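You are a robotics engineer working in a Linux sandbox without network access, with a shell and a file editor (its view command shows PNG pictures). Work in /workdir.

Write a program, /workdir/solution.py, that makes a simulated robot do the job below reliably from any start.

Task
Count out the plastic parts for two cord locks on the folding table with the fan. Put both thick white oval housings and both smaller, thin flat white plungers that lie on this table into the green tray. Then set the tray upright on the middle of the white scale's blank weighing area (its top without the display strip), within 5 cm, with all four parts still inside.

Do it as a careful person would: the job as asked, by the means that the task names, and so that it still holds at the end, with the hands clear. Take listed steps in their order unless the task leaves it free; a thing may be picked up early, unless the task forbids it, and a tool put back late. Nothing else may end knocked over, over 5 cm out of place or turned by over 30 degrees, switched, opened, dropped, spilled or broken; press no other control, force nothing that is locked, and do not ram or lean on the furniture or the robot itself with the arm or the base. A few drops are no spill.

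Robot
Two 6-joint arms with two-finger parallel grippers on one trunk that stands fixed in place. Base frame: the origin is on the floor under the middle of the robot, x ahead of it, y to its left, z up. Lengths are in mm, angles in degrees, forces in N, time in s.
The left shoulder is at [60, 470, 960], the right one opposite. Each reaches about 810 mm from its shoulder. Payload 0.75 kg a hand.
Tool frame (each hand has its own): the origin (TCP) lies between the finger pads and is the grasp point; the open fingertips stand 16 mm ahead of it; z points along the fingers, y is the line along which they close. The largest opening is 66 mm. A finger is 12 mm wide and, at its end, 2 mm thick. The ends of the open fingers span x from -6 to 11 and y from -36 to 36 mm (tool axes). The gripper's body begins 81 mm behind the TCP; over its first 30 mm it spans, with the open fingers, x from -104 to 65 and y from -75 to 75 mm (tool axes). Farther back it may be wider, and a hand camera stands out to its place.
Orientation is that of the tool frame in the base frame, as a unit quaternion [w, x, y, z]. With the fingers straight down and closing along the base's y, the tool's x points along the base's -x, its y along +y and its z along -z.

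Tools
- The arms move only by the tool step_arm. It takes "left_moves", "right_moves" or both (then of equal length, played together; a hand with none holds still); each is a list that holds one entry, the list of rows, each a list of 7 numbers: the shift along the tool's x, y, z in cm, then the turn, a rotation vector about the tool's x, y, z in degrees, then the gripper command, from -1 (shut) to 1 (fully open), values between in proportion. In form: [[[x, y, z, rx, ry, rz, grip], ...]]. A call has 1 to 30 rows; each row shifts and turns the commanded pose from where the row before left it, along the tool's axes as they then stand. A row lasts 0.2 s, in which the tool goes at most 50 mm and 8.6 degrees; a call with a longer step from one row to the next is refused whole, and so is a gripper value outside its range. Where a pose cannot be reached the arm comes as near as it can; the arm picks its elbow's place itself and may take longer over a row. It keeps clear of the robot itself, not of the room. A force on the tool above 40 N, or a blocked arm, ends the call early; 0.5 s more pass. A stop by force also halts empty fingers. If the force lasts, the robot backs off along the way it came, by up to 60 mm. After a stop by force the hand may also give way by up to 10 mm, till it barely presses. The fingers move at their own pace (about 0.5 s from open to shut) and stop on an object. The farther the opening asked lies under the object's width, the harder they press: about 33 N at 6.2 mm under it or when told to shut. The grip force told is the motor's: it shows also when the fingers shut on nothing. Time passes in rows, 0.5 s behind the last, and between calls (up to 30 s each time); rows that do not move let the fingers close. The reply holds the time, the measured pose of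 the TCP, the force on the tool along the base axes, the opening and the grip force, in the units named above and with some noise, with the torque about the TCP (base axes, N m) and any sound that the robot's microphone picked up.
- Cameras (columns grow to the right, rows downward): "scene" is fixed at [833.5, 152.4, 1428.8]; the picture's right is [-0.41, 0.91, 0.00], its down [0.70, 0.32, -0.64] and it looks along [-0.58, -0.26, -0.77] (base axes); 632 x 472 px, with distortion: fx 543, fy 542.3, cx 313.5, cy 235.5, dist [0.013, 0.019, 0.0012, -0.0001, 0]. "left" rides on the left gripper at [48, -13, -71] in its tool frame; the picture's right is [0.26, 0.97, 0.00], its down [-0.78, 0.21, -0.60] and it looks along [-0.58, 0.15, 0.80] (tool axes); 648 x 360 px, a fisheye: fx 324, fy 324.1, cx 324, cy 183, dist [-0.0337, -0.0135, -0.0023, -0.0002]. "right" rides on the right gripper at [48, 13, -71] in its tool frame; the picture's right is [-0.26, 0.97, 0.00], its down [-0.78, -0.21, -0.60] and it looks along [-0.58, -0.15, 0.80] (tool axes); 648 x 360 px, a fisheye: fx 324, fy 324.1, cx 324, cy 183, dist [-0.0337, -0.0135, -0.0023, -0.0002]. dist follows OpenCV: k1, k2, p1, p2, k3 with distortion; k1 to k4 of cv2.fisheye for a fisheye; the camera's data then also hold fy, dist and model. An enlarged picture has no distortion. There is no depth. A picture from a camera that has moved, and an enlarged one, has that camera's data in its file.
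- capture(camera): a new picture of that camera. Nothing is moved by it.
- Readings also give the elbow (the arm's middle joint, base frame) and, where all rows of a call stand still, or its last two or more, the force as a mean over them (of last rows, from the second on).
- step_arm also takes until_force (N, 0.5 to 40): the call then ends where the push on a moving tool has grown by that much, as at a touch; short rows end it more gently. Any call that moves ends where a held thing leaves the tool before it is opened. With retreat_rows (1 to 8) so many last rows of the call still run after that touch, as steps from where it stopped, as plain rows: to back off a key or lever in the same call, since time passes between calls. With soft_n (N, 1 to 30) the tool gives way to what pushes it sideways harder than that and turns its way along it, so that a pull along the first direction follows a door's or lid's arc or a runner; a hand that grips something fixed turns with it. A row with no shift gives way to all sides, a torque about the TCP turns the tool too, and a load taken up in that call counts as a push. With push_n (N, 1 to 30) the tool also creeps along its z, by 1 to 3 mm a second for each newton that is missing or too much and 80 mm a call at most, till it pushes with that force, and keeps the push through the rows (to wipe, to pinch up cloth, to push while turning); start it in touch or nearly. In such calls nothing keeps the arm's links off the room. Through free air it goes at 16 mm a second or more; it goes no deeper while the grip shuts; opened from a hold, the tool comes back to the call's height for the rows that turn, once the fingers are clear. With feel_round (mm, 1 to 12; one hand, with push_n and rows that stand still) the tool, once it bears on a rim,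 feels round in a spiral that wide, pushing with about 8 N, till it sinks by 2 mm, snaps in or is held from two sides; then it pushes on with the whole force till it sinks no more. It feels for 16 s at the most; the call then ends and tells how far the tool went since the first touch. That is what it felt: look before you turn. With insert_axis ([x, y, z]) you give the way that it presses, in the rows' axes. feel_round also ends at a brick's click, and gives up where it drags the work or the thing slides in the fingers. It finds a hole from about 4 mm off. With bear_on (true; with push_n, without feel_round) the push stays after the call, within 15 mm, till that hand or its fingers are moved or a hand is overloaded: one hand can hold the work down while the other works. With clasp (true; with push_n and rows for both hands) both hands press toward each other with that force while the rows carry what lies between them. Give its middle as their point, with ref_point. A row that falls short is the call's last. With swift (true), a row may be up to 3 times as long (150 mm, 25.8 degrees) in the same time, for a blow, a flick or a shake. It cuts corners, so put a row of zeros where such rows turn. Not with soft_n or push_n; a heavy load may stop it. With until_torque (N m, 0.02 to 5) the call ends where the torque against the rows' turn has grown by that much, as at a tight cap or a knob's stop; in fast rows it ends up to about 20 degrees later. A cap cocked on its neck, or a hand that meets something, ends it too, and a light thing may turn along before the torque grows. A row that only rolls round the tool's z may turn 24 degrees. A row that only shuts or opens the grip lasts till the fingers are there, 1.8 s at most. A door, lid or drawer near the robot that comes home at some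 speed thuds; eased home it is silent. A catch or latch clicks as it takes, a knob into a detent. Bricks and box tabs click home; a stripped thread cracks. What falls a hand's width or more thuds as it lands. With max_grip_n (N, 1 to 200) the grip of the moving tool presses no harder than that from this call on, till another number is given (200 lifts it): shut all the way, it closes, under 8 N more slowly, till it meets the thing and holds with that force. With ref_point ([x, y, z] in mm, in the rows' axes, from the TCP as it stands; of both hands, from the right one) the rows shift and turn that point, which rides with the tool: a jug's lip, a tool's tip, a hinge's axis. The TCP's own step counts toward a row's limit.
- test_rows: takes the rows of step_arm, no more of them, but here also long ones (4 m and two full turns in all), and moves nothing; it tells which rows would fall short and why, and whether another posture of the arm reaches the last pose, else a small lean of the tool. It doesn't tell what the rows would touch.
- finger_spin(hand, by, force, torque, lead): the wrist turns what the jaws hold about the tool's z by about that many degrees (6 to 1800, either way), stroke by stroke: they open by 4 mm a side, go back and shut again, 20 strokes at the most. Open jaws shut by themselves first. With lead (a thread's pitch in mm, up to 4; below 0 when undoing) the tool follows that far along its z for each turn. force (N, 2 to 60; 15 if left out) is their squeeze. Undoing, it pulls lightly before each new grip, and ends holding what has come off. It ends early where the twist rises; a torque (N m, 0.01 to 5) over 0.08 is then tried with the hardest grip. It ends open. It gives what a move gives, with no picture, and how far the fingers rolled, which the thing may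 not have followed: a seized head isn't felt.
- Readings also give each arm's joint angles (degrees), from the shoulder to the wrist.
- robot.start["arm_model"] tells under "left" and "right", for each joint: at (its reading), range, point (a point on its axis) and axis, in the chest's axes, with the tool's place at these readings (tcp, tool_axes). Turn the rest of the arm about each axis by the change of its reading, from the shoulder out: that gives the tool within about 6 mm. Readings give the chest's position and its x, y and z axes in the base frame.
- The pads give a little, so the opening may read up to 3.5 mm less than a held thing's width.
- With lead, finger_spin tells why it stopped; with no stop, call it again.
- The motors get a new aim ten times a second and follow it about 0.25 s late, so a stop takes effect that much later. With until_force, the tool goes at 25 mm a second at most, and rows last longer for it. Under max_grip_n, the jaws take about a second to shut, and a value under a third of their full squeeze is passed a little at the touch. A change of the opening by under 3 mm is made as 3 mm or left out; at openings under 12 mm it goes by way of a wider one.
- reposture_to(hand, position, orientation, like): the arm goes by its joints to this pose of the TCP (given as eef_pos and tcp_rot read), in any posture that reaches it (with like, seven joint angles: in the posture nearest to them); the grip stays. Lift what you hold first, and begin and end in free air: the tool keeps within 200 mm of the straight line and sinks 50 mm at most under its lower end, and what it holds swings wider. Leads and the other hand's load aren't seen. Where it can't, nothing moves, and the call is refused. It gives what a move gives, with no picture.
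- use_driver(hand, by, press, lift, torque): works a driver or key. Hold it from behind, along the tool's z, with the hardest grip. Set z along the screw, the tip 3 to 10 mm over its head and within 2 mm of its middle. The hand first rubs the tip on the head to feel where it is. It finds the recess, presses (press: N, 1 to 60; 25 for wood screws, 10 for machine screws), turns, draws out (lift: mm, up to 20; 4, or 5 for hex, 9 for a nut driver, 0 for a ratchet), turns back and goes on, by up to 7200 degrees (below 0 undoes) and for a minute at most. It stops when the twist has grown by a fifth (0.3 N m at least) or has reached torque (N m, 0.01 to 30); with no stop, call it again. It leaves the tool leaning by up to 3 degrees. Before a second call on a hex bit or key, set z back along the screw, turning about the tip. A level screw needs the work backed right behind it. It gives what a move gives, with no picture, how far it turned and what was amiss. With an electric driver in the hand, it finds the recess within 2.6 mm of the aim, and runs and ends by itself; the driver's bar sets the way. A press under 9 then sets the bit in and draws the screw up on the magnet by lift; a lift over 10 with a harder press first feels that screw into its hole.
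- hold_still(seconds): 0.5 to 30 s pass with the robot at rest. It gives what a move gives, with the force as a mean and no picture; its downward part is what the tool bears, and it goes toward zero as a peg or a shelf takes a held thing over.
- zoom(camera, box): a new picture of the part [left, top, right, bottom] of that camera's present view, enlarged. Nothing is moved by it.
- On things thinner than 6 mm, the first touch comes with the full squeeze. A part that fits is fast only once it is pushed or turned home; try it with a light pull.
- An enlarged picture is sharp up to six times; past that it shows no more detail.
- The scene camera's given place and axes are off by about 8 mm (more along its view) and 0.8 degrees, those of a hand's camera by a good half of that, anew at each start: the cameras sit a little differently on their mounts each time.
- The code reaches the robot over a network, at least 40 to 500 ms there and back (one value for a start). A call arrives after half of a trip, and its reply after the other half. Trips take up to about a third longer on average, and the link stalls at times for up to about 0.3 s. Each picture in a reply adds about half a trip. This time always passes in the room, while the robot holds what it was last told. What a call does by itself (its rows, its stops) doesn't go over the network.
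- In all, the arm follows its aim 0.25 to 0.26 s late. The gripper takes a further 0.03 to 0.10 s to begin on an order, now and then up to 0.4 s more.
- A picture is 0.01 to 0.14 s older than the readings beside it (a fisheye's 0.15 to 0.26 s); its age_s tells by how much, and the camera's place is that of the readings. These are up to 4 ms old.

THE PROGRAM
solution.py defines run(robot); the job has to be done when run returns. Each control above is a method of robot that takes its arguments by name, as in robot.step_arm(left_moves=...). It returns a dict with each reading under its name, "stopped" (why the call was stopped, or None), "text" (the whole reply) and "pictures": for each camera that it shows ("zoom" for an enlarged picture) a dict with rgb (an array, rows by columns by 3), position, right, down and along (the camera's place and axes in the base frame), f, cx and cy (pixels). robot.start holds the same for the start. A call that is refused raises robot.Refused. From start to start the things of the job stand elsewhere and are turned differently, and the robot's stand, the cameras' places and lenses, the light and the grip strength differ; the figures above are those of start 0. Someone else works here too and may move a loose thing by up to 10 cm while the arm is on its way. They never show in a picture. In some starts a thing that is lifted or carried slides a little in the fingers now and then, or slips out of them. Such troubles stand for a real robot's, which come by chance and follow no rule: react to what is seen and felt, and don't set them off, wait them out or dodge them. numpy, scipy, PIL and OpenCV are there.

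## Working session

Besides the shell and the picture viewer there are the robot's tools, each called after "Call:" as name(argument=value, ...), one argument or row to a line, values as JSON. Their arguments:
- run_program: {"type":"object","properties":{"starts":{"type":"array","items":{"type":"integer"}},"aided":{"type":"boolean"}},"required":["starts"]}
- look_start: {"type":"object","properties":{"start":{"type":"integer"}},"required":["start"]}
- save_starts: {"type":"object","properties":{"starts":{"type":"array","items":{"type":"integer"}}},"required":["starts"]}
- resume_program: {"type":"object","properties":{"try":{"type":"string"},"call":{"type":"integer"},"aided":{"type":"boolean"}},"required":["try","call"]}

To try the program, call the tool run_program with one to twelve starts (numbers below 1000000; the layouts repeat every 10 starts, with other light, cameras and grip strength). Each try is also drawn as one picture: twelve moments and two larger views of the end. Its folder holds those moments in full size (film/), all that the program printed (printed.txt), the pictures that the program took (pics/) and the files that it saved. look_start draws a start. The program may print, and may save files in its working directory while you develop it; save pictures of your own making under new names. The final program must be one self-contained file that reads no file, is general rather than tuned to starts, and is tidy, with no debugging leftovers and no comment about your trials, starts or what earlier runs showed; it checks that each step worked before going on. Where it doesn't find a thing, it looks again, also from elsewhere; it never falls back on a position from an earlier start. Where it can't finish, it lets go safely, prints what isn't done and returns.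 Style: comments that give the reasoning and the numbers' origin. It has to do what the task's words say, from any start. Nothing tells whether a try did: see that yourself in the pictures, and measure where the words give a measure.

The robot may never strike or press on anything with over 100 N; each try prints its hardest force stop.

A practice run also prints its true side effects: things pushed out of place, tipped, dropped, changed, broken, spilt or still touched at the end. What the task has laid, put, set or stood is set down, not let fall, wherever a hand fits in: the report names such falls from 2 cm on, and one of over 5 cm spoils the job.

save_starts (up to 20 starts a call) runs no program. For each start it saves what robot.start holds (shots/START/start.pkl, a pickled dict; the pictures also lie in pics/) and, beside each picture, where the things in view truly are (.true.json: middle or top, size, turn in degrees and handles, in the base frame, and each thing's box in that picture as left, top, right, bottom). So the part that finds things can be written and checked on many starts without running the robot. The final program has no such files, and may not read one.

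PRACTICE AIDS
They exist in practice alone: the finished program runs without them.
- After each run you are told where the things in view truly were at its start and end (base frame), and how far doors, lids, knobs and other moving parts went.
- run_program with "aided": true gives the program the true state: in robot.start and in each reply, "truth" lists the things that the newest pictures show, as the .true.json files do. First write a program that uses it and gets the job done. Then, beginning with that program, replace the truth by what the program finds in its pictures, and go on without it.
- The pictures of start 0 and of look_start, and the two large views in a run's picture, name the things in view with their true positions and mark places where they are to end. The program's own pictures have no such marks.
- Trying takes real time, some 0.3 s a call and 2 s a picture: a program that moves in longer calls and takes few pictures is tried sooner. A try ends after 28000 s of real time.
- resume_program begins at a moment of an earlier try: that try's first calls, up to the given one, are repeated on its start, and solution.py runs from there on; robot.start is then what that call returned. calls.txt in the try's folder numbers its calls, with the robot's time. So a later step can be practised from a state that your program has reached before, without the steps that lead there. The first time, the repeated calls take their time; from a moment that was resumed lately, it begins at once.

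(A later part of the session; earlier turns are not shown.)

Call:
run_program(
  starts=[300,301,302,303,304,305,306,307,308,309],
  aided=false,
)

```text
start 300: the program ran to its end; ended at 462 s after 292 calls; force stops 0; side effects: none; picture: runs/021_start300/film.png
truly, at the start (base frame, mm): cord lock housing middle [292.0, 39.0, 704.0], turned 64.0 degrees; pass tray top [441.0, -23.0, 704.0], turned -3.0 degrees; cord lock plunger middle [380.0, -124.0, 702.0], turned 107.0 degrees; cord lock housing middle [434.0, -146.0, 704.0], turned -153.0 degrees; cord lock plunger middle [336.0, 1.0, 702.0], turned -138.0 degrees; green parts tray middle [441.0, -23.0, 717.0], turned -3.0 degrees; kitchen scale pan top [488.0, 190.0, 718.0], turned -90.0 degrees; kitchen scale tare button middle [384.0, 135.0, 719.0], slid to -0.0 (shut 0.0, open 2.0); kitchen scale middle [470.0, 190.0, 709.0], turned -90.0 degrees; desk fan vanes middle [696.0, -206.0, 965.0], turned to -0.0 degrees (shut 0.0, open 180.0); beaker of tea middle [400.0, -450.0, 753.0], turned -90.0 degrees; spray bottle trigger middle [406.0, -564.0, 925.0], turned to -0.0 degrees (shut 0.0, open 20.0); desk fan middle [689.0, -165.0, 899.0], turned 10.0 degrees; desk fan speed dial middle [701.0, -234.0, 747.0], turned to 0.0 degrees (shut 0.0, open 120.0); folding table middle [549.0, -201.0, 350.0], turned -84.0 degrees
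truly, at the end (base frame, mm): cord lock housing middle [461.0, 166.0, 726.0], turned 82.0 degrees; pass tray top [491.0, 178.0, 722.0], turned -3.0 degrees; cord lock plunger middle [514.0, 161.0, 724.0], turned 167.0 degrees; cord lock housing middle [490.0, 191.0, 726.0], turned -98.0 degrees; cord lock plunger middle [516.0, 187.0, 724.0], turned -132.0 degrees; green parts tray middle [491.0, 178.0, 735.0], turned -3.0 degrees; kitchen scale pan top [488.0, 190.0, 718.0], turned -90.0 degrees; beaker of tea middle [400.0, -450.0, 753.0], turned -90.0 degrees; kitchen scale tare button middle [384.0, 135.0, 719.0], slid to -0.0 (shut 0.0, open 2.0); kitchen scale middle [470.0, 190.0, 709.0], turned -90.0 degrees; spray bottle middle [410.0, -600.0, 835.0], turned -84.0 degrees; desk fan vanes middle [696.0, -206.0, 965.0], turned to 0.0 degrees (shut 0.0, open 180.0)
truly, parts that move: kitchen scale tare button slides from 0 (shut) to 2 (open) mm: -0 at the start, -0 to -0 on the way, -0 at the end; desk fan vanes turns from 0 (shut) to 180 (open) degrees: -0 at the start, -0 to -0 on the way, 0 at the end; spray bottle trigger turns from 0 (shut) to 20 (open) degrees: -0 at the start, -0 to -0 on the way, -0 at the end; desk fan speed dial turns from 0 (shut) to 120 (open) degrees: 0 at the start, 0 to 0 on the way, 0 at the end
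Done: the tray stands on the scale with the four parts in it.

start 301: the program ran to its end; ended at 560 s after 446 calls; force stops 0; side effects: scale was pushed out of place; picture: runs/021_start301/film.png
truly, at the start (base frame, mm): cord lock housing middle [269.0, 103.0, 704.0], turned -44.0 degrees; pass tray top [401.0, -37.0, 704.0], turned -2.0 degrees; cord lock plunger middle [354.0, -261.0, 702.0], turned 69.0 degrees; cord lock housing middle [366.0, -358.0, 704.0], turned 97.0 degrees; cord lock plunger middle [329.0, -210.0, 702.0], turned 76.0 degrees; green parts tray middle [401.0, -37.0, 717.0], turned -2.0 degrees; kitchen scale pan top [488.0, 140.0, 718.0], turned -90.0 degrees; beaker of tea middle [400.0, -500.0, 753.0], turned -90.0 degrees; kitchen scale tare button middle [384.0, 85.0, 719.0], slid to -0.0 (shut 0.0, open 2.0); desk fan vanes middle [696.0, -256.0, 965.0], turned to -0.0 degrees (shut 0.0, open 180.0); kitchen scale middle [470.0, 140.0, 709.0], turned -90.0 degrees; spray bottle trigger middle [406.0, -614.0, 925.0], turned to -0.0 degrees (shut 0.0, open 20.0); desk fan middle [689.0, -215.0, 899.0], turned 10.0 degrees; folding table middle [550.0, -251.0, 350.0], turned -84.0 degrees; desk fan speed dial middle [701.0, -284.0, 747.0], turned to 0.0 degrees (shut 0.0, open 120.0); spray bottle middle [410.0, -650.0, 835.0], turned -84.0 degrees
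truly, at the end (base frame, mm): cord lock housing middle [477.0, 235.0, 726.0], turned -84.0 degrees; pass tray top [499.0, 221.0, 722.0], turned -3.0 degrees; cord lock plunger middle [498.0, 240.0, 724.0], turned 176.0 degrees; cord lock housing middle [462.0, 203.0, 726.0], turned -89.0 degrees; cord lock plunger middle [497.0, 208.0, 724.0], turned 172.0 degrees; green parts tray middle [499.0, 221.0, 735.0], turned -3.0 degrees; kitchen scale pan top [493.0, 219.0, 718.0], turned -93.0 degrees; kitchen scale tare button middle [387.0, 170.0, 719.0], slid to -0.0 (shut 0.0, open 2.0); beaker of tea middle [400.0, -500.0, 753.0], turned -90.0 degrees; kitchen scale middle [475.0, 220.0, 709.0], turned -93.0 degrees; spray bottle trigger middle [406.0, -614.0, 925.0], turned to -0.0 degrees (shut 0.0, open 20.0); spray bottle middle [410.0, -650.0, 835.0], turned -84.0 degrees; desk fan vanes middle [696.0, -256.0, 965.0], turned to 0.0 degrees (shut 0.0, open 180.0); folding table middle [550.0, -251.0, 350.0], turned -84.0 degrees
truly, parts that move: kitchen scale tare button slides from 0 (shut) to 2 (open) mm: -0 at the start, -0 to -0 on the way, -0 at the end; desk fan vanes turns from 0 (shut) to 180 (open) degrees: -0 at the start, -0 to -0 on the way, 0 at the end; spray bottle trigger turns from 0 (shut) to 20 (open) degrees: -0 at the start, -0 to -0 on the way, -0 at the end; desk fan speed dial turns from 0 (shut) to 120 (open) degrees: 0 at the start, 0 to 0 on the way, 0 at the end
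Setback: the scale is not where it was
Done: the tray stands on the scale with the four parts in it.

start 302: the program ran to its end; ended at 398 s after 352 calls; force stops 0; side effects: none; picture: runs/021_start302/film.png
truly, at the start (base frame, mm): cord lock housing middle [276.0, -88.0, 704.0], turned -84.0 degrees; pass tray top [463.0, -114.0, 704.0], turned -85.0 degrees; cord lock plunger middle [378.0, -62.0, 702.0], turned 173.0 degrees; cord lock housing middle [344.0, -206.0, 704.0], turned -66.0 degrees; cord lock plunger middle [357.0, -161.0, 702.0], turned 165.0 degrees; green parts tray middle [463.0, -114.0, 717.0], turned -85.0 degrees; kitchen scale pan top [488.0, 140.0, 718.0], turned -90.0 degrees; desk fan vanes middle [696.0, -256.0, 965.0], turned to -0.0 degrees (shut 0.0, open 180.0); kitchen scale tare button middle [384.0, 85.0, 719.0], slid to -0.0 (shut 0.0, open 2.0); desk fan middle [689.0, -215.0, 899.0], turned 10.0 degrees; beaker of tea middle [400.0, -500.0, 753.0], turned -90.0 degrees; spray bottle trigger middle [406.0, -614.0, 925.0], turned to -0.0 degrees (shut 0.0, open 20.0); kitchen scale middle [470.0, 140.0, 709.0], turned -90.0 degrees; desk fan speed dial middle [701.0, -284.0, 747.0], turned to 0.0 degrees (shut 0.0, open 120.0); folding table middle [549.0, -251.0, 350.0], turned -84.0 degrees; spray bottle middle [410.0, -650.0, 835.0], turned -84.0 degrees
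truly, at the end (base frame, mm): cord lock housing middle [478.0, 144.0, 726.0], turned -81.0 degrees; pass tray top [493.0, 145.0, 722.0], turned -85.0 degrees; cord lock plunger middle [494.0, 118.0, 724.0], turned -116.0 degrees; cord lock housing middle [488.0, 195.0, 726.0], turned -135.0 degrees; cord lock plunger middle [502.0, 148.0, 724.0], turned 129.0 degrees; green parts tray middle [493.0, 145.0, 735.0], turned -85.0 degrees; kitchen scale pan top [488.0, 140.0, 718.0], turned -90.0 degrees; beaker of tea middle [400.0, -500.0, 753.0], turned -90.0 degrees; kitchen scale tare button middle [384.0, 85.0, 719.0], slid to -0.0 (shut 0.0, open 2.0); kitchen scale middle [470.0, 140.0, 709.0], turned -90.0 degrees; spray bottle trigger middle [406.0, -614.0, 925.0], turned to -0.0 degrees (shut 0.0, open 20.0); spray bottle middle [410.0, -650.0, 835.0], turned -84.0 degrees; desk fan vanes middle [696.0, -256.0, 965.0], turned to 0.0 degrees (shut 0.0, open 180.0); folding table middle [549.0, -251.0, 350.0], turned -84.0 degrees
truly, parts that move: desk fan vanes turns from 0 (shut) to 180 (open) degrees: -0 at the start, -0 to -0 on the way, 0 at the end; kitchen scale tare button slides from 0 (shut) to 2 (open) mm: -0 at the start, -0 to -0 on the way, -0 at the end; spray bottle trigger turns from 0 (shut) to 20 (open) degrees: -0 at the start, -0 to -0 on the way, -0 at the end; desk fan speed dial turns from 0 (shut) to 120 (open) degrees: 0 at the start, 0 to 0 on the way, 0 at the end
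Done: the tray stands on the scale with the four parts in it.

start 303: the program ran to its end; ended at 403 s after 300 calls; force stops 0; side effects: none; picture: runs/021_start303/film.png
truly, at the start (base frame, mm): cord lock housing middle [325.0, 29.0, 704.0], turned -1.0 degrees; pass tray top [442.0, 2.0, 704.0], turned 179.0 degrees; cord lock plunger middle [387.0, -212.0, 702.0], turned 133.0 degrees; cord lock housing middle [383.0, -131.0, 704.0], turned 106.0 degrees; cord lock plunger middle [325.0, 12.0, 702.0], turned -179.0 degrees; green parts tray middle [442.0, 2.0, 717.0], turned 179.0 degrees; kitchen scale pan top [488.0, 190.0, 718.0], turned -90.0 degrees; kitchen scale tare button middle [384.0, 135.0, 719.0], slid to -0.0 (shut 0.0, open 2.0); kitchen scale middle [470.0, 190.0, 709.0], turned -90.0 degrees; desk fan vanes middle [696.0, -206.0, 965.0], turned to -0.0 degrees (shut 0.0, open 180.0); beaker of tea middle [400.0, -450.0, 753.0], turned -90.0 degrees; desk fan middle [689.0, -165.0, 899.0], turned 10.0 degrees; spray bottle trigger middle [406.0, -564.0, 925.0], turned to -0.0 degrees (shut 0.0, open 20.0); desk fan speed dial middle [701.0, -234.0, 747.0], turned to 0.0 degrees (shut 0.0, open 120.0); folding table middle [549.0, -201.0, 350.0], turned -84.0 degrees
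truly, at the end (base frame, mm): cord lock housing middle [462.0, 189.0, 726.0], turned 86.0 degrees; pass tray top [487.0, 176.0, 722.0], turned 180.0 degrees; cord lock plunger middle [462.0, 160.0, 724.0], turned 174.0 degrees; cord lock housing middle [518.0, 191.0, 726.0], turned 64.0 degrees; cord lock plunger middle [517.0, 165.0, 724.0], turned -138.0 degrees; green parts tray middle [487.0, 176.0, 735.0], turned 180.0 degrees; kitchen scale pan top [488.0, 190.0, 718.0], turned -90.0 degrees; beaker of tea middle [400.0, -450.0, 753.0], turned -90.0 degrees; kitchen scale tare button middle [384.0, 135.0, 719.0], slid to -0.0 (shut 0.0, open 2.0); kitchen scale middle [470.0, 190.0, 709.0], turned -90.0 degrees; spray bottle middle [410.0, -600.0, 835.0], turned -84.0 degrees; desk fan vanes middle [696.0, -206.0, 965.0], turned to 0.0 degrees (shut 0.0, open 180.0); folding table middle [549.0, -201.0, 350.0], turned -84.0 degrees
truly, parts that move: kitchen scale tare button slides from 0 (shut) to 2 (open) mm: -0 at the start, -0 to -0 on the way, -0 at the end; desk fan vanes turns from 0 (shut) to 180 (open) degrees: -0 at the start, -0 to -0 on the way, 0 at the end; spray bottle trigger turns from 0 (shut) to 20 (open) degrees: -0 at the start, -0 to -0 on the way, -0 at the end; desk fan speed dial turns from 0 (shut) to 120 (open) degrees: 0 at the start, 0 to 0 on the way, 0 at the end
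Done: the tray stands on the scale with the four parts in it.

start 304: the program ran to its end; ended at 443 s after 336 calls; force stops 0; side effects: none; picture: runs/021_start304/film.png
truly, at the start (base frame, mm): cord lock housing middle [266.0, 125.0, 704.0], turned 155.0 degrees; pass tray top [407.0, -51.0, 704.0], turned 84.0 degrees; cord lock plunger middle [383.0, -186.0, 702.0], turned 166.0 degrees; cord lock housing middle [312.0, -162.0, 704.0], turned -1.0 degrees; cord lock plunger middle [308.0, -49.0, 702.0], turned -58.0 degrees; green parts tray middle [407.0, -51.0, 717.0], turned 84.0 degrees; kitchen scale pan top [438.0, 140.0, 718.0], turned -90.0 degrees; kitchen scale tare button middle [334.0, 85.0, 719.0], slid to -0.0 (shut 0.0, open 2.0); kitchen scale middle [420.0, 140.0, 709.0], turned -90.0 degrees; desk fan vanes middle [646.0, -256.0, 965.0], turned to -0.0 degrees (shut 0.0, open 180.0); desk fan middle [639.0, -215.0, 899.0], turned 10.0 degrees; folding table middle [499.0, -251.0, 350.0], turned -84.0 degrees; beaker of tea middle [350.0, -500.0, 753.0], turned -90.0 degrees; desk fan speed dial middle [651.0, -284.0, 747.0], turned to 0.0 degrees (shut 0.0, open 120.0); spray bottle trigger middle [356.0, -614.0, 925.0], turned to -0.0 degrees (shut 0.0, open 20.0)
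truly, at the end (base frame, mm): cord lock housing middle [460.0, 132.0, 726.0], turned 122.0 degrees; pass tray top [444.0, 138.0, 722.0], turned 81.0 degrees; cord lock plunger middle [449.0, 166.0, 724.0], turned 170.0 degrees; cord lock housing middle [438.0, 108.0, 726.0], turned 80.0 degrees; cord lock plunger middle [427.0, 140.0, 724.0], turned -46.0 degrees; green parts tray middle [444.0, 138.0, 735.0], turned 81.0 degrees; kitchen scale pan top [438.0, 140.0, 718.0], turned -90.0 degrees; beaker of tea middle [350.0, -500.0, 753.0], turned -90.0 degrees; kitchen scale tare button middle [334.0, 85.0, 719.0], slid to -0.0 (shut 0.0, open 2.0); kitchen scale middle [420.0, 140.0, 709.0], turned -90.0 degrees; desk fan vanes middle [646.0, -256.0, 965.0], turned to 0.0 degrees (shut 0.0, open 180.0); desk fan middle [639.0, -215.0, 899.0], turned 10.0 degrees; folding table middle [499.0, -251.0, 350.0], turned -84.0 degrees; desk fan speed dial middle [651.0, -284.0, 747.0], turned to 0.0 degrees (shut 0.0, open 120.0)
truly, parts that move: kitchen scale tare button slides from 0 (shut) to 2 (open) mm: -0 at the start, -0 to -0 on the way, -0 at the end; desk fan vanes turns from 0 (shut) to 180 (open) degrees: -0 at the start, -0 to -0 on the way, 0 at the end; desk fan speed dial turns from 0 (shut) to 120 (open) degrees: 0 at the start, 0 to 0 on the way, 0 at the end; spray bottle trigger turns from 0 (shut) to 20 (open) degrees: -0 at the start, -0 to -0 on the way, -0 at the end
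Setback: stopped in row 3 (right hand): the held thing left the tool; the commanded pose is now the measured one
Done: the tray stands on the scale with the four parts in it.

start 305: the program ran to its end; ended at 453 s after 329 calls; force stops 0; side effects: none; picture: runs/021_start305/film.png
truly, at the start (base frame, mm): cord lock housing middle [301.0, 93.0, 704.0], turned 81.0 degrees; pass tray top [464.0, -31.0, 704.0], turned 86.0 degrees; cord lock plunger middle [358.0, -184.0, 702.0], turned -86.0 degrees; cord lock housing middle [453.0, -153.0, 704.0], turned -128.0 degrees; cord lock plunger middle [387.0, -53.0, 702.0], turned 59.0 degrees; green parts tray middle [464.0, -31.0, 717.0], turned 86.0 degrees; kitchen scale pan top [488.0, 190.0, 718.0], turned -90.0 degrees; kitchen scale tare button middle [384.0, 135.0, 719.0], slid to -0.0 (shut 0.0, open 2.0); kitchen scale middle [470.0, 190.0, 709.0], turned -90.0 degrees; desk fan vanes middle [696.0, -206.0, 965.0], turned to -0.0 degrees (shut 0.0, open 180.0); beaker of tea middle [400.0, -450.0, 753.0], turned -90.0 degrees; spray bottle trigger middle [406.0, -564.0, 925.0], turned to -0.0 degrees (shut 0.0, open 20.0); desk fan middle [689.0, -165.0, 899.0], turned 10.0 degrees; desk fan speed dial middle [701.0, -234.0, 747.0], turned to 0.0 degrees (shut 0.0, open 120.0); folding table middle [549.0, -201.0, 350.0], turned -84.0 degrees
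truly, at the end (base frame, mm): cord lock housing middle [470.0, 214.0, 726.0], turned 100.0 degrees; pass tray top [482.0, 186.0, 722.0], turned 85.0 degrees; cord lock plunger middle [497.0, 205.0, 724.0], turned -45.0 degrees; cord lock housing middle [498.0, 183.0, 726.0], turned -136.0 degrees; cord lock plunger middle [485.0, 163.0, 724.0], turned 164.0 degrees; green parts tray middle [482.0, 186.0, 735.0], turned 85.0 degrees; kitchen scale pan top [488.0, 190.0, 718.0], turned -90.0 degrees; beaker of tea middle [400.0, -450.0, 753.0], turned -90.0 degrees; kitchen scale tare button middle [384.0, 135.0, 719.0], slid to -0.0 (shut 0.0, open 2.0); spray bottle trigger middle [406.0, -564.0, 925.0], turned to -0.0 degrees (shut 0.0, open 20.0); kitchen scale middle [470.0, 190.0, 709.0], turned -90.0 degrees; spray bottle middle [410.0, -600.0, 835.0], turned -84.0 degrees; desk fan vanes middle [696.0, -206.0, 965.0], turned to 0.0 degrees (shut 0.0, open 180.0)
truly, parts that move: kitchen scale tare button slides from 0 (shut) to 2 (open) mm: -0 at the start, -0 to -0 on the way, -0 at the end; desk fan vanes turns from 0 (shut) to 180 (open) degrees: -0 at the start, -0 to -0 on the way, 0 at the end; spray bottle trigger turns from 0 (shut) to 20 (open) degrees: -0 at the start, -0 to -0 on the way, -0 at the end; desk fan speed dial turns from 0 (shut) to 120 (open) degrees: 0 at the start, 0 to 0 on the way, 0 at the end
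Done: the tray stands on the scale with the four parts in it.

start 306: the program ran to its end; ended at 459 s after 336 calls; force stops 0; side effects: none; picture: runs/021_start306/film.png
truly, at the start (base frame, mm): cord lock housing middle [391.0, 27.0, 704.0], turned 169.0 degrees; pass tray top [500.0, -29.0, 704.0], turned -105.0 degrees; cord lock plunger middle [434.0, -169.0, 702.0], turned -17.0 degrees; cord lock housing middle [392.0, -279.0, 704.0], turned 36.0 degrees; cord lock plunger middle [383.0, -59.0, 702.0], turned 16.0 degrees; green parts tray middle [500.0, -29.0, 717.0], turned -105.0 degrees; kitchen scale pan top [538.0, 190.0, 718.0], turned -90.0 degrees; kitchen scale tare button middle [434.0, 135.0, 719.0], slid to -0.0 (shut 0.0, open 2.0); beaker of tea middle [450.0, -450.0, 753.0], turned -90.0 degrees; kitchen scale middle [520.0, 190.0, 709.0], turned -90.0 degrees; spray bottle trigger middle [456.0, -564.0, 925.0], turned to -0.0 degrees (shut 0.0, open 20.0); desk fan vanes middle [746.0, -206.0, 965.0], turned to -0.0 degrees (shut 0.0, open 180.0); spray bottle middle [460.0, -600.0, 835.0], turned -84.0 degrees; folding table middle [599.0, -201.0, 350.0], turned -84.0 degrees; desk fan middle [739.0, -165.0, 899.0], turned 10.0 degrees; desk fan speed dial middle [751.0, -234.0, 747.0], turned to 0.0 degrees (shut 0.0, open 120.0)
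truly, at the end (base frame, mm): cord lock housing middle [535.0, 225.0, 726.0], turned -141.0 degrees; pass tray top [535.0, 192.0, 722.0], turned -111.0 degrees; cord lock plunger middle [516.0, 170.0, 724.0], turned -21.0 degrees; cord lock housing middle [552.0, 183.0, 726.0], turned 41.0 degrees; cord lock plunger middle [560.0, 213.0, 724.0], turned 71.0 degrees; green parts tray middle [535.0, 192.0, 735.0], turned -111.0 degrees; kitchen scale pan top [538.0, 190.0, 718.0], turned -90.0 degrees; beaker of tea middle [450.0, -450.0, 753.0], turned -90.0 degrees; kitchen scale tare button middle [434.0, 135.0, 719.0], slid to -0.0 (shut 0.0, open 2.0); kitchen scale middle [520.0, 190.0, 709.0], turned -90.0 degrees
truly, parts that move: kitchen scale tare button slides from 0 (shut) to 2 (open) mm: -0 at the start, -0 to -0 on the way, -0 at the end; spray bottle trigger turns from 0 (shut) to 20 (open) degrees: -0 at the start, -0 to -0 on the way, -0 at the end; desk fan vanes turns from 0 (shut) to 180 (open) degrees: -0 at the start, -0 to -0 on the way, 0 at the end; desk fan speed dial turns from 0 (shut) to 120 (open) degrees: 0 at the start, 0 to 0 on the way, 0 at the end
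Setback: the fingers are shut on nothing
Done: the tray stands on the scale with the four parts in it.

start 307: the program ran to its end; ended at 402 s after 339 calls; force stops 0; side effects: none; picture: runs/021_start307/film.png
truly, at the start (base frame, mm): cord lock housing middle [279.0, -48.0, 704.0], turned 19.0 degrees; pass tray top [376.0, -74.0, 704.0], turned 95.0 degrees; cord lock plunger middle [326.0, -209.0, 702.0], turned 127.0 degrees; cord lock housing middle [432.0, -238.0, 704.0], turned -79.0 degrees; cord lock plunger middle [329.0, 30.0, 702.0], turned -83.0 degrees; green parts tray middle [376.0, -74.0, 717.0], turned 95.0 degrees; kitchen scale pan top [438.0, 190.0, 718.0], turned -90.0 degrees; kitchen scale tare button middle [334.0, 135.0, 719.0], slid to -0.0 (shut 0.0, open 2.0); kitchen scale middle [420.0, 190.0, 709.0], turned -90.0 degrees; desk fan vanes middle [646.0, -206.0, 965.0], turned to -0.0 degrees (shut 0.0, open 180.0); desk fan middle [639.0, -165.0, 899.0], turned 10.0 degrees; beaker of tea middle [350.0, -450.0, 753.0], turned -90.0 degrees; folding table middle [499.0, -201.0, 350.0], turned -84.0 degrees; desk fan speed dial middle [651.0, -234.0, 747.0], turned to 0.0 degrees (shut 0.0, open 120.0); spray bottle middle [360.0, -600.0, 835.0], turned -84.0 degrees; dish cloth middle [621.0, -491.0, 701.0], its own corners [[455.0, -344.0, 701.0], [474.0, -646.0, 702.0], [777.0, -633.0, 701.0], [759.0, -331.0, 703.0]], 100% lying open
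truly, at the end (base frame, mm): cord lock housing middle [430.0, 190.0, 726.0], turned 28.0 degrees; pass tray top [442.0, 193.0, 722.0], turned 95.0 degrees; cord lock plunger middle [449.0, 166.0, 724.0], turned 171.0 degrees; cord lock housing middle [461.0, 203.0, 726.0], turned -156.0 degrees; cord lock plunger middle [441.0, 217.0, 724.0], turned -92.0 degrees; green parts tray middle [442.0, 193.0, 735.0], turned 95.0 degrees; kitchen scale pan top [438.0, 190.0, 718.0], turned -90.0 degrees; beaker of tea middle [350.0, -450.0, 753.0], turned -90.0 degrees; kitchen scale tare button middle [334.0, 135.0, 719.0], slid to -0.0 (shut 0.0, open 2.0); kitchen scale middle [420.0, 190.0, 709.0], turned -90.0 degrees; desk fan vanes middle [646.0, -206.0, 965.0], turned to 0.0 degrees (shut 0.0, open 180.0); desk fan middle [639.0, -165.0, 899.0], turned 10.0 degrees; folding table middle [499.0, -201.0, 350.0], turned -84.0 degrees; desk fan speed dial middle [651.0, -234.0, 747.0], turned to 0.0 degrees (shut 0.0, open 120.0)
truly, parts that move: kitchen scale tare button slides from 0 (shut) to 2 (open) mm: -0 at the start, -0 to -0 on the way, -0 at the end; desk fan vanes turns from 0 (shut) to 180 (open) degrees: -0 at the start, -0 to -0 on the way, 0 at the end; desk fan speed dial turns from 0 (shut) to 120 (open) degrees: 0 at the start, 0 to 0 on the way, 0 at the end; spray bottle trigger turns from 0 (shut) to 20 (open) degrees: -0 at the start, -0 to -0 on the way, -0 at the end
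Done: the tray stands on the scale with the four parts in it.

start 308: the program ran to its end; ended at 379 s after 305 calls; force stops 0; side effects: none; picture: runs/021_start308/film.png
truly, at the start (base frame, mm): cord lock housing middle [437.0, 114.0, 704.0], turned -158.0 degrees; pass tray top [478.0, -2.0, 704.0], turned -90.0 degrees; cord lock plunger middle [404.0, -185.0, 702.0], turned 65.0 degrees; cord lock housing middle [476.0, -195.0, 704.0], turned 137.0 degrees; cord lock plunger middle [368.0, -30.0, 702.0], turned -102.0 degrees; green parts tray middle [478.0, -2.0, 717.0], turned -90.0 degrees; kitchen scale pan top [538.0, 240.0, 718.0], turned -90.0 degrees; kitchen scale tare button middle [434.0, 185.0, 719.0], slid to -0.0 (shut 0.0, open 2.0); kitchen scale middle [520.0, 240.0, 709.0], turned -90.0 degrees; beaker of tea middle [450.0, -400.0, 753.0], turned -90.0 degrees; desk fan vanes middle [746.0, -156.0, 965.0], turned to -0.0 degrees (shut 0.0, open 180.0); spray bottle trigger middle [456.0, -514.0, 925.0], turned to -0.0 degrees (shut 0.0, open 20.0); desk fan middle [739.0, -115.0, 899.0], turned 10.0 degrees; folding table middle [600.0, -151.0, 350.0], turned -84.0 degrees; desk fan speed dial middle [751.0, -184.0, 747.0], turned to 0.0 degrees (shut 0.0, open 120.0); spray bottle middle [460.0, -550.0, 835.0], turned -84.0 degrees
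truly, at the end (base frame, mm): cord lock housing middle [528.0, 261.0, 726.0], turned 105.0 degrees; pass tray top [540.0, 235.0, 722.0], turned -90.0 degrees; cord lock plunger middle [557.0, 237.0, 724.0], turned 137.0 degrees; cord lock housing middle [557.0, 265.0, 726.0], turned 53.0 degrees; cord lock plunger middle [549.0, 213.0, 724.0], turned -52.0 degrees; green parts tray middle [540.0, 235.0, 735.0], turned -90.0 degrees; kitchen scale pan top [538.0, 240.0, 718.0], turned -90.0 degrees; beaker of tea middle [450.0, -400.0, 753.0], turned -90.0 degrees; kitchen scale tare button middle [434.0, 185.0, 719.0], slid to -0.0 (shut 0.0, open 2.0); spray bottle middle [460.0, -550.0, 835.0], turned -84.0 degrees; kitchen scale middle [520.0, 240.0, 709.0], turned -90.0 degrees
truly, parts that move: kitchen scale tare button slides from 0 (shut) to 2 (open) mm: -0 at the start, -0 to -0 on the way, -0 at the end; desk fan vanes turns from 0 (shut) to 180 (open) degrees: -0 at the start, -0 to -0 on the way, 0 at the end; spray bottle trigger turns from 0 (shut) to 20 (open) degrees: -0 at the start, -0 to -0 on the way, -0 at the end; desk fan speed dial turns from 0 (shut) to 120 (open) degrees: 0 at the start, 0 to 0 on the way, 0 at the end
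Done: the tray stands on the scale with the four parts in it.

start 309: the program ran to its end; ended at 607 s after 407 calls; force stops 0; side effects: none; picture: runs/021_start309/film.png
truly, at the start (base frame, mm): cord lock housing middle [292.0, 128.0, 704.0], turned 44.0 degrees; pass tray top [432.0, 34.0, 704.0], turned 69.0 degrees; cord lock plunger middle [387.0, -109.0, 702.0], turned 104.0 degrees; cord lock housing middle [509.0, -177.0, 704.0], turned -32.0 degrees; cord lock plunger middle [393.0, 161.0, 702.0], turned -42.0 degrees; green parts tray middle [432.0, 34.0, 717.0], turned 69.0 degrees; kitchen scale pan top [488.0, 290.0, 718.0], turned -90.0 degrees; kitchen scale tare button middle [384.0, 235.0, 719.0], slid to -0.0 (shut 0.0, open 2.0); kitchen scale middle [470.0, 290.0, 709.0], turned -90.0 degrees; beaker of tea middle [400.0, -350.0, 753.0], turned -90.0 degrees; desk fan vanes middle [696.0, -106.0, 965.0], turned to -0.0 degrees (shut 0.0, open 180.0); spray bottle trigger middle [406.0, -464.0, 925.0], turned to -0.0 degrees (shut 0.0, open 20.0); desk fan middle [689.0, -65.0, 899.0], turned 10.0 degrees; folding table middle [550.0, -101.0, 350.0], turned -84.0 degrees; desk fan speed dial middle [701.0, -134.0, 747.0], turned to 0.0 degrees (shut 0.0, open 120.0); spray bottle middle [410.0, -500.0, 835.0], turned -84.0 degrees
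truly, at the end (base frame, mm): cord lock housing middle [515.0, 307.0, 726.0], turned -14.0 degrees; pass tray top [495.0, 289.0, 722.0], turned 71.0 degrees; cord lock plunger middle [479.0, 290.0, 724.0], turned 180.0 degrees; cord lock housing middle [503.0, 256.0, 726.0], turned -123.0 degrees; cord lock plunger middle [487.0, 318.0, 724.0], turned -106.0 degrees; green parts tray middle [495.0, 289.0, 735.0], turned 71.0 degrees; kitchen scale pan top [488.0, 290.0, 718.0], turned -90.0 degrees; beaker of tea middle [400.0, -350.0, 753.0], turned -90.0 degrees; kitchen scale tare button middle [384.0, 235.0, 719.0], slid to -0.0 (shut 0.0, open 2.0); spray bottle middle [410.0, -500.0, 835.0], turned -84.0 degrees; kitchen scale middle [470.0, 290.0, 709.0], turned -90.0 degrees
truly, parts that move: kitchen scale tare button slides from 0 (shut) to 2 (open) mm: -0 at the start, -0 to -0 on the way, -0 at the end; desk fan vanes turns from 0 (shut) to 180 (open) degrees: -0 at the start, -0 to -0 on the way, 0 at the end; spray bottle trigger turns from 0 (shut) to 20 (open) degrees: -0 at the start, -0 to -0 on the way, -0 at the end; desk fan speed dial turns from 0 (shut) to 120 (open) degrees: 0 at the start, 0 to 0 on the way, 0 at the end
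Setback: the fingers are shut on nothing
Setback: stopped in row 3 (right hand): the held thing left the tool; the commanded pose is now the measured one
Setback: stopped in row 3 (right hand): the held thing left the tool; the commanded pose is now the measured one
Done: the tray stands on the scale with the four parts in it.
```

```bash
cd /workdir/runs/021_start301; ls; cat printed.txt; wc -l calls.txt; ls pics | wc -l; ls film; sed -n 1,5p calls.txt | cut -c1-300
```

```text
calls.txt
film
film.png
pics
printed.txt
solution.py
Setback: the scale is not where it was
Done: the tray stands on the scale with the four parts in it.
446 calls.txt
320
00_0s.png
01_39s.png
02_80s.png
03_109s.png
04_150s.png
05_209s.png
06_268s.png
07_338s.png
08_397s.png
09_440s.png
10_511s.png
11_560s.png
1 0.1 s capture
2 0.4 s capture
3 3.9 s step_arm
4 4.0 s capture
5 8.3 s step_arm
```

View /workdir/runs/021_start301/film.png

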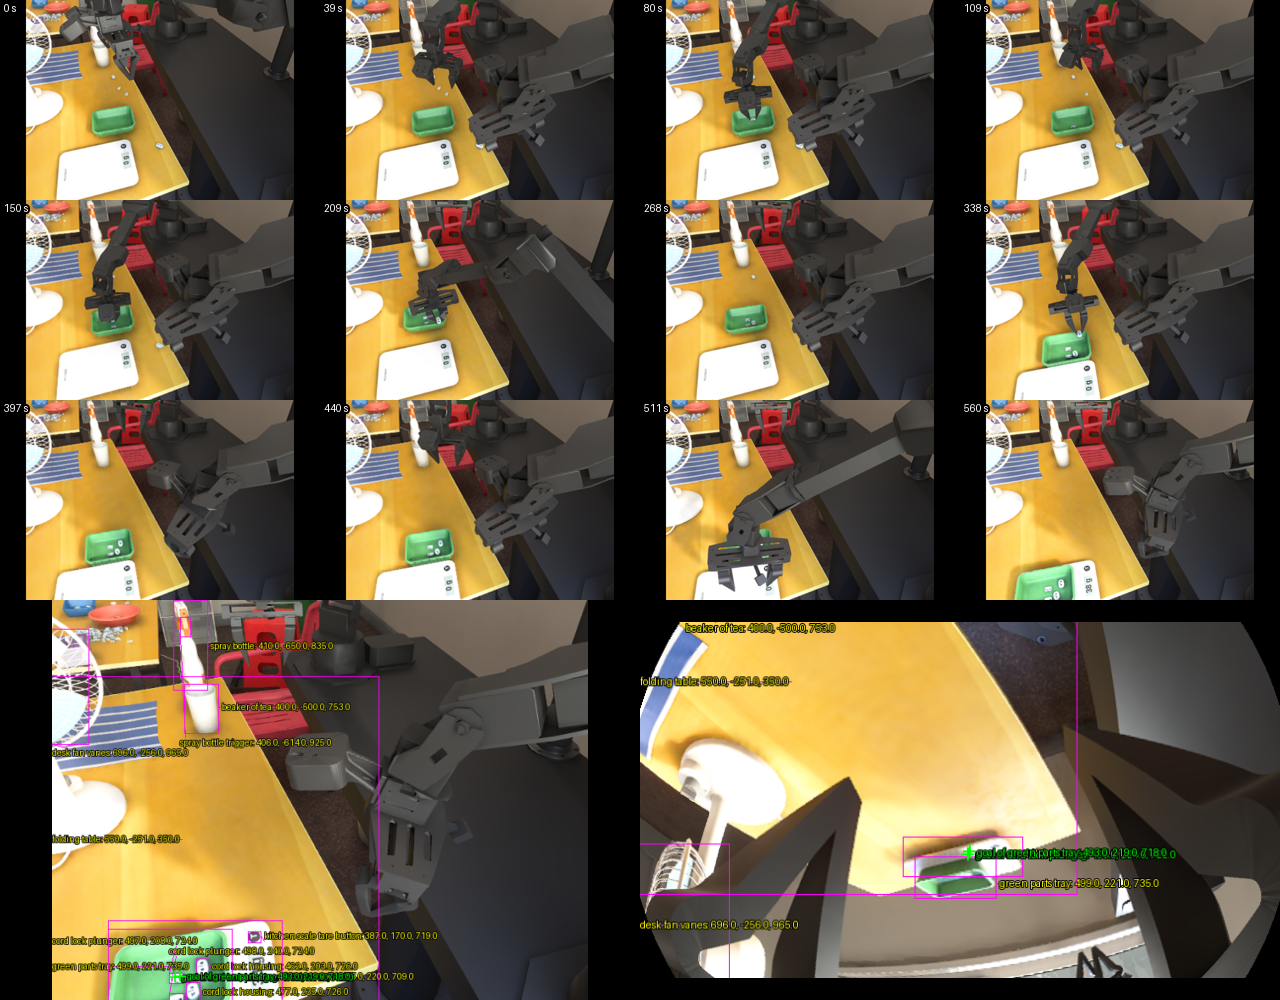

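```bash
cd /workdir/runs/021_start301; awk '$2>262 && $2<350' calls.txt | cut -c1-150 | paste - - - | column -t -s$'\t'; ls pics | tr '\n' ' ' | sed 's/[0-9]*_[a-z]*.json //g'; cat /workdir/dev/mont.py; cat /workdir/dev/hook.py | head -150
```

```text
000_left.png 000_right.png 000_scene.png 001_left.png 002_right.png 004_left.png 007_left.png 009_right.png 012_right.png 013_scene.png 017_right.png 018_zoom.png 019_scene.png 020_zoom.png 022_left.png 023_scene.png 025_right.png 026_scene.png 027_left.png 030_right.png 032_right.png 034_right.png 047_right.png 062_scene.png 063_left.png 064_right.png 085_right.png 086_zoom.png 087_scene.png 088_zoom.png 090_left.png 091_scene.png 093_right.png 094_scene.png 095_left.png 097_right.png 100_right.png 102_right.png 113_right.png 126_scene.png 127_left.png 128_right.png 149_right.png 150_zoom.png 151_scene.png 152_zoom.png 154_right.png 155_scene.png 157_left.png 158_scene.png 159_right.png 161_left.png 163_left.png 165_left.png 181_left.png 191_scene.png 192_right.png 193_scene.png 201_scene.png 202_right.png 203_left.png 229_right.png 232_left.png 233_zoom.png 234_scene.png 235_zoom.png 236_zoom.png 237_zoom.png 238_zoom.png 239_left.png 240_zoom.png 242_left.png 243_scene.png 245_right.png 246_scene.png 247_left.png 249_right.png 251_right.png 253_right.png 266_right.png 278_right.png 292_scene.png 293_left.png 294_scene.png 300_scene.png 301_left.png 302_scene.png 310_scene.png 311_left.png 312_right.png 335_left.png 339_right.png 340_left.png 341_right.png 343_left.png 345_left.png 347_right.png 350_right.png 351_scene.png 354_left.png 356_left.png 357_zoom.png 358_scene.png 359_zoom.png 360_zoom.png 361_zoom.png 362_zoom.png 363_left.png 364_zoom.png 365_zoom.png 366_right.png 367_zoom.png 368_zoom.png 369_zoom.png 370_zoom.png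 373_left.png 374_zoom.png 375_zoom.png 378_left.png 379_zoom.png 380_zoom.png 381_zoom.png 384_right.png 385_zoom.png 387_zoom.png 388_zoom.png 391_right.png 393_right.png 394_zoom.png 395_zoom.png 396_zoom.png 399_left.png 401_left.png 402_zoom.png 406_right.png 407_zoom.png 410_right.png 411_zoom.png 412_zoom.png 413_zoom.png 416_left.png 417_zoom.png 418_zoom.png 421_left.png 422_zoom.png 423_zoom.png 427_left.png 428_zoom.png 431_left.png 434_left.png 435_right.png 436_scene.png 438_scene.png 439_left.png 441_left.png 443_left.png 452_scene.png 458_scene.png 475_left.png 476_zoom.png import sys,cv2,numpy as np
def mont(files,out,cols=3,w=640,label=True):
    ims=[]
    for f in files:
        im=cv2.imread(f) if isinstance(f,str) else f
        s=w/im.shape[1]
        im=cv2.resize(im,(w,int(round(im.shape[0]*s))),interpolation=cv2.INTER_AREA if s<1 else cv2.INTER_CUBIC)
        if label and isinstance(f,str): cv2.putText(im,f.split('/')[-1][:-4],(5,16),0,.5,(255,0,255),1)
        ims.append(im)
    rows=[]
    for i in range(0,len(ims),cols):
        r=ims[i:i+cols];h=max(a.shape[0] for a in r)
        r=[np.pad(a,((0,h-a.shape[0]),(0,0),(0,0))) for a in r]
        while len(r)<cols: r.append(np.zeros((h,w,3),np.uint8))
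        rows.append(np.hstack(r))
    cv2.imwrite(out,np.vstack(rows))
if __name__=='__main__':
    mont(sys.argv[4:],sys.argv[1],int(sys.argv[2]),int(sys.argv[3]))


# ======== dev hook
import time as _t, traceback as _tb, functools as _ft
np.set_printoptions(precision=1,suppress=True,linewidth=220)
_F=[None];_TR={};_N=[0,0,0.0]
def _log(*a):
    if _F[0] is None: _F[0]=open('log.txt','w')
    print(*a,file=_F[0],flush=True)
def _s(x):
    if isinstance(x,Thing):
        key={'tray':'tray','scale':'kitchen scale','fan':'desk fan','housing':'cord','plunger':'cord'}.get(x.shape.name,'?')
        c=[(n,t) for n,ts in _TR.items() for t in ts if (n==key or (key in('cord','tray') and key in n))]
        e=''
        if c:
            n,t=min(c,key=lambda t:norm(x.xy-t[1]['centre'][:2]));e=' err%s'%np.round(x.xy-t['centre'][:2]).astype(int)
            if key=='cord' and x.shape.name not in n: e+='!TYPE'
        return '%s(%.0f,%.0f y%.0f b%.0f s%.2f%s)'%(x.shape.name,*x.xy,x.yaw,x.base-700,x.score,e)
    if isinstance(x,Pose): return 'P(%s h%.0f t%.0f)'%(np.round(x.of(TIP),1),bearing(-x.R[:,0]),np.degrees(np.arccos(min(1,-x.R[2,2]))))
    if isinstance(x,Choice): return 'C(%.1f %s %s %s %s st%.0f)'%(x.cost,x.arm.side,_s(x.pose),x.span or '',x.hold or '',x.arm.stretch(x.pose))
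    if isinstance(x,Arm): return x.side
    if isinstance(x,View): return 'pic%s'%getattr(x,'n','')
    if isinstance(x,Shape): return x.name
    if isinstance(x,(list,tuple)): return '['+' '.join(_s(y) for y in x)+']'
    if isinstance(x,(Job,Room,Watch)) or hasattr(x,'__next__'): return ''
    if isinstance(x,float): return '%.1f'%x
    return str(x)
def _wrap(f,name,pre=False):
    @_ft.wraps(f)
    def g(*a,**k):
        if pre: _log('>>',name,*[_s(x) for x in a],'call',_N[0],'t=%.0f'%_N[2])
        r=f(*a,**k)
        if not pre: _log('  ',name,*[_s(x) for x in a[:1] if isinstance(x,View)],'->',(_s(r[0]),r[1] and Rotation.from_matrix(r[1].R).as_rotvec(degrees=True)[:2],r[1] and round((r[1].of(a[1].of(TIP))-a[1].of(TIP))[2].item(),1)) if name=='fit_outline' else _s(r) if name!='find_posts' else [tuple(int(v) for v in p.xy) for p in r])
        return r
    return g
for _n in('find_outline','face_scale','find_posts','find_parts','cheapest','find_mount_error','fit_outline'): globals()[_n]=_wrap(globals()[_n],_n)
for _n in [n for n,f in vars(Job).items() if callable(f) and n not in('__init__','other','clear_height','travel','missing','tray_in_place','is_free','let_go','viewpoints','rest','best_look','take_up')]: setattr(Job,_n,_wrap(getattr(Job,_n),_n,True))
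Watch.follow=_wrap(Watch.follow,'follow')
_vi=View.__init__
def _vinit(s,*a,**k): _vi(s,*a,**k);s.n=_N[1]
View.__init__=_vinit
_mv=Arm.move;_lt=Arm.lower_to_touch;_gr=Arm.grip;_Q=[None]
def _move(s,*g,**k):
    _mv(s,*g,**k)
    if _Q[0] is not None: _Q[0].append(round(float(s.tip[2]),1))
    else: _log('   move',s.side,_s(g[-1]),'err',s.tip-g[-1].of(TIP),'F',np.array(s.reading[s.side+'_wrist_force']),'via '+_s(g[0]) if len(g)>1 else '')
def _low(s,*a,**k):
    _Q[0]=[round(float(s.tip[2]),1)]
    try: return _lt(s,*a,**k)
    finally: _log('   touch',s.side,_Q[0],'xyerr',(s.tip-a[0])[:2],'z %.1f'%s.tip[2],'F',np.array(s.reading[s.side+'_wrist_force']));_Q[0]=None
_ea=Arm.ease_to
def _ease(s,*a):
    _Q[0]=[round(float(s.tip[2]),1)];r=None
    try: r=_ea(s,*a);return r
    finally: _log('   ease' if r else '!! ease BLOCKED',s.side,_Q[0],'err',s.tip-a[0].of(TIP),'F',np.array(s.reading[s.side+'_wrist_force']));_Q[0]=None
Arm.ease_to=_ease
_st=Arm.steer
def _steer(s,*a):
    _Q[0]=[round(float(s.tip[2]),1)]
    try: _st(s,*a)
    finally: _log('   steer',s.side,_Q[0],_s(a[-1]),'err',s.tip-a[-1].of(TIP));_Q[0]=None
Arm.steer=_steer
def _grip(s,o,*a,**k):
    _gr(s,o,*a,**k)
    if o<60:_log('   grip',s.side,'%.0f'%o,'->',s.width,_s(s.pose))
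_lk=Arm.look
def _look(s):
    v=_lk(s)
    if s.holding and _TR:
        P=max((t for n,ts in _TR.items() if 'cord' in n for t in ts),key=lambda t:t['centre'][2]);T=_TR['green parts tray'][0]
        _log('   HELD tip',s.tip,'true part',P['centre'],'tilt',P.get('tilt'),'foot',P['foot_top_z'][0],'true tray',T['centre'],'=> tray in arm frame',np.array(T['centre'][:2])-P['centre'][:2]+s.tip[:2],'believed',_J[0].room.tray.xy)
    return v
Arm.look=_look
_ft_=Arm.feel_table
def _feel(s):
    h=s.height_error;_ft_(s);_log('   FELT %.1f total %.1f lean %.0f'%(s.height_error-h,s.height_error,lean_of(s.pose.R)))
Arm.feel_table=_feel
_J=[None];_ji=Job.__init__
def _jinit(s,*a): _ji(s,*a);_J[0]=s
Job.__init__=_jinit
Arm.move=_move;Arm.lower_to_touch=_low;Arm.grip=_grip
_se=Setback.__init__
def _sinit(s,*a): _se(s,*a);_log('!! SETBACK',*a)
Setback.__init__=_sinit
class _Proxy:
    def __init__(s,r): s.r=r;s.start=r.start;s.Refused=r.Refused;s.note(r.start)
    def note(s,r):
        _N[2]=r.get('time_s',_N[2])
        T=r.get('truth') or []
        if isinstance(T,dict): T=T.get('things') or [t for v in T.values() for t in (v['things'] if isinstance(v,dict) else v)]
        new={}
        for t in T:
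            if 'centre' in t: new.setdefault(t['name'],[]).append(t)
        for n,ts in new.items():
            if 'cord' not in n and n in _TR and len(ts)==1==len(_TR[n]) and norm(np.subtract(ts[0]['centre'],_TR[n][0]['centre']))>3: _log('   TRUTH moved',n,_TR[n][0]['centre'],'->',ts[0]['centre'],ts[0].get('yaw'),'tilt',ts[0].get('tilt'),'foot',ts[0].get('foot_top_z',[0])[0])
        _TR.update(new)
    def __getattr__(s,n):
        f=getattr(s.r,n)
        def g(**k):
            _N[0]+=1
            try: r=f(**k)
            except s.Refused as e: _log('!! REFUSED',n,e);raise
            if r.get('pictures'): _N[1]+=1
            if r.get('stopped') or 'ound' in r['text']: _log('!! STOP/SOUND call',_N[0],r['stopped'],[l for l in r['text'].split('\n') if 'ound' in l][:2])
            s.note(r);return r
        return g
_run=run
def run(robot):
    t=_t.time()
    try: _run(_Proxy(robot))
    except Exception as e: _log(_tb.format_exc());print('CRASH',repr(e))
    finally: print('calls',_N[0],'pics',_N[1],'sim %.0f'%_N[2],'real %.0f'%(_t.time()-t),'cpu %.0f'%_t.process_time())bash: column: command not found
```

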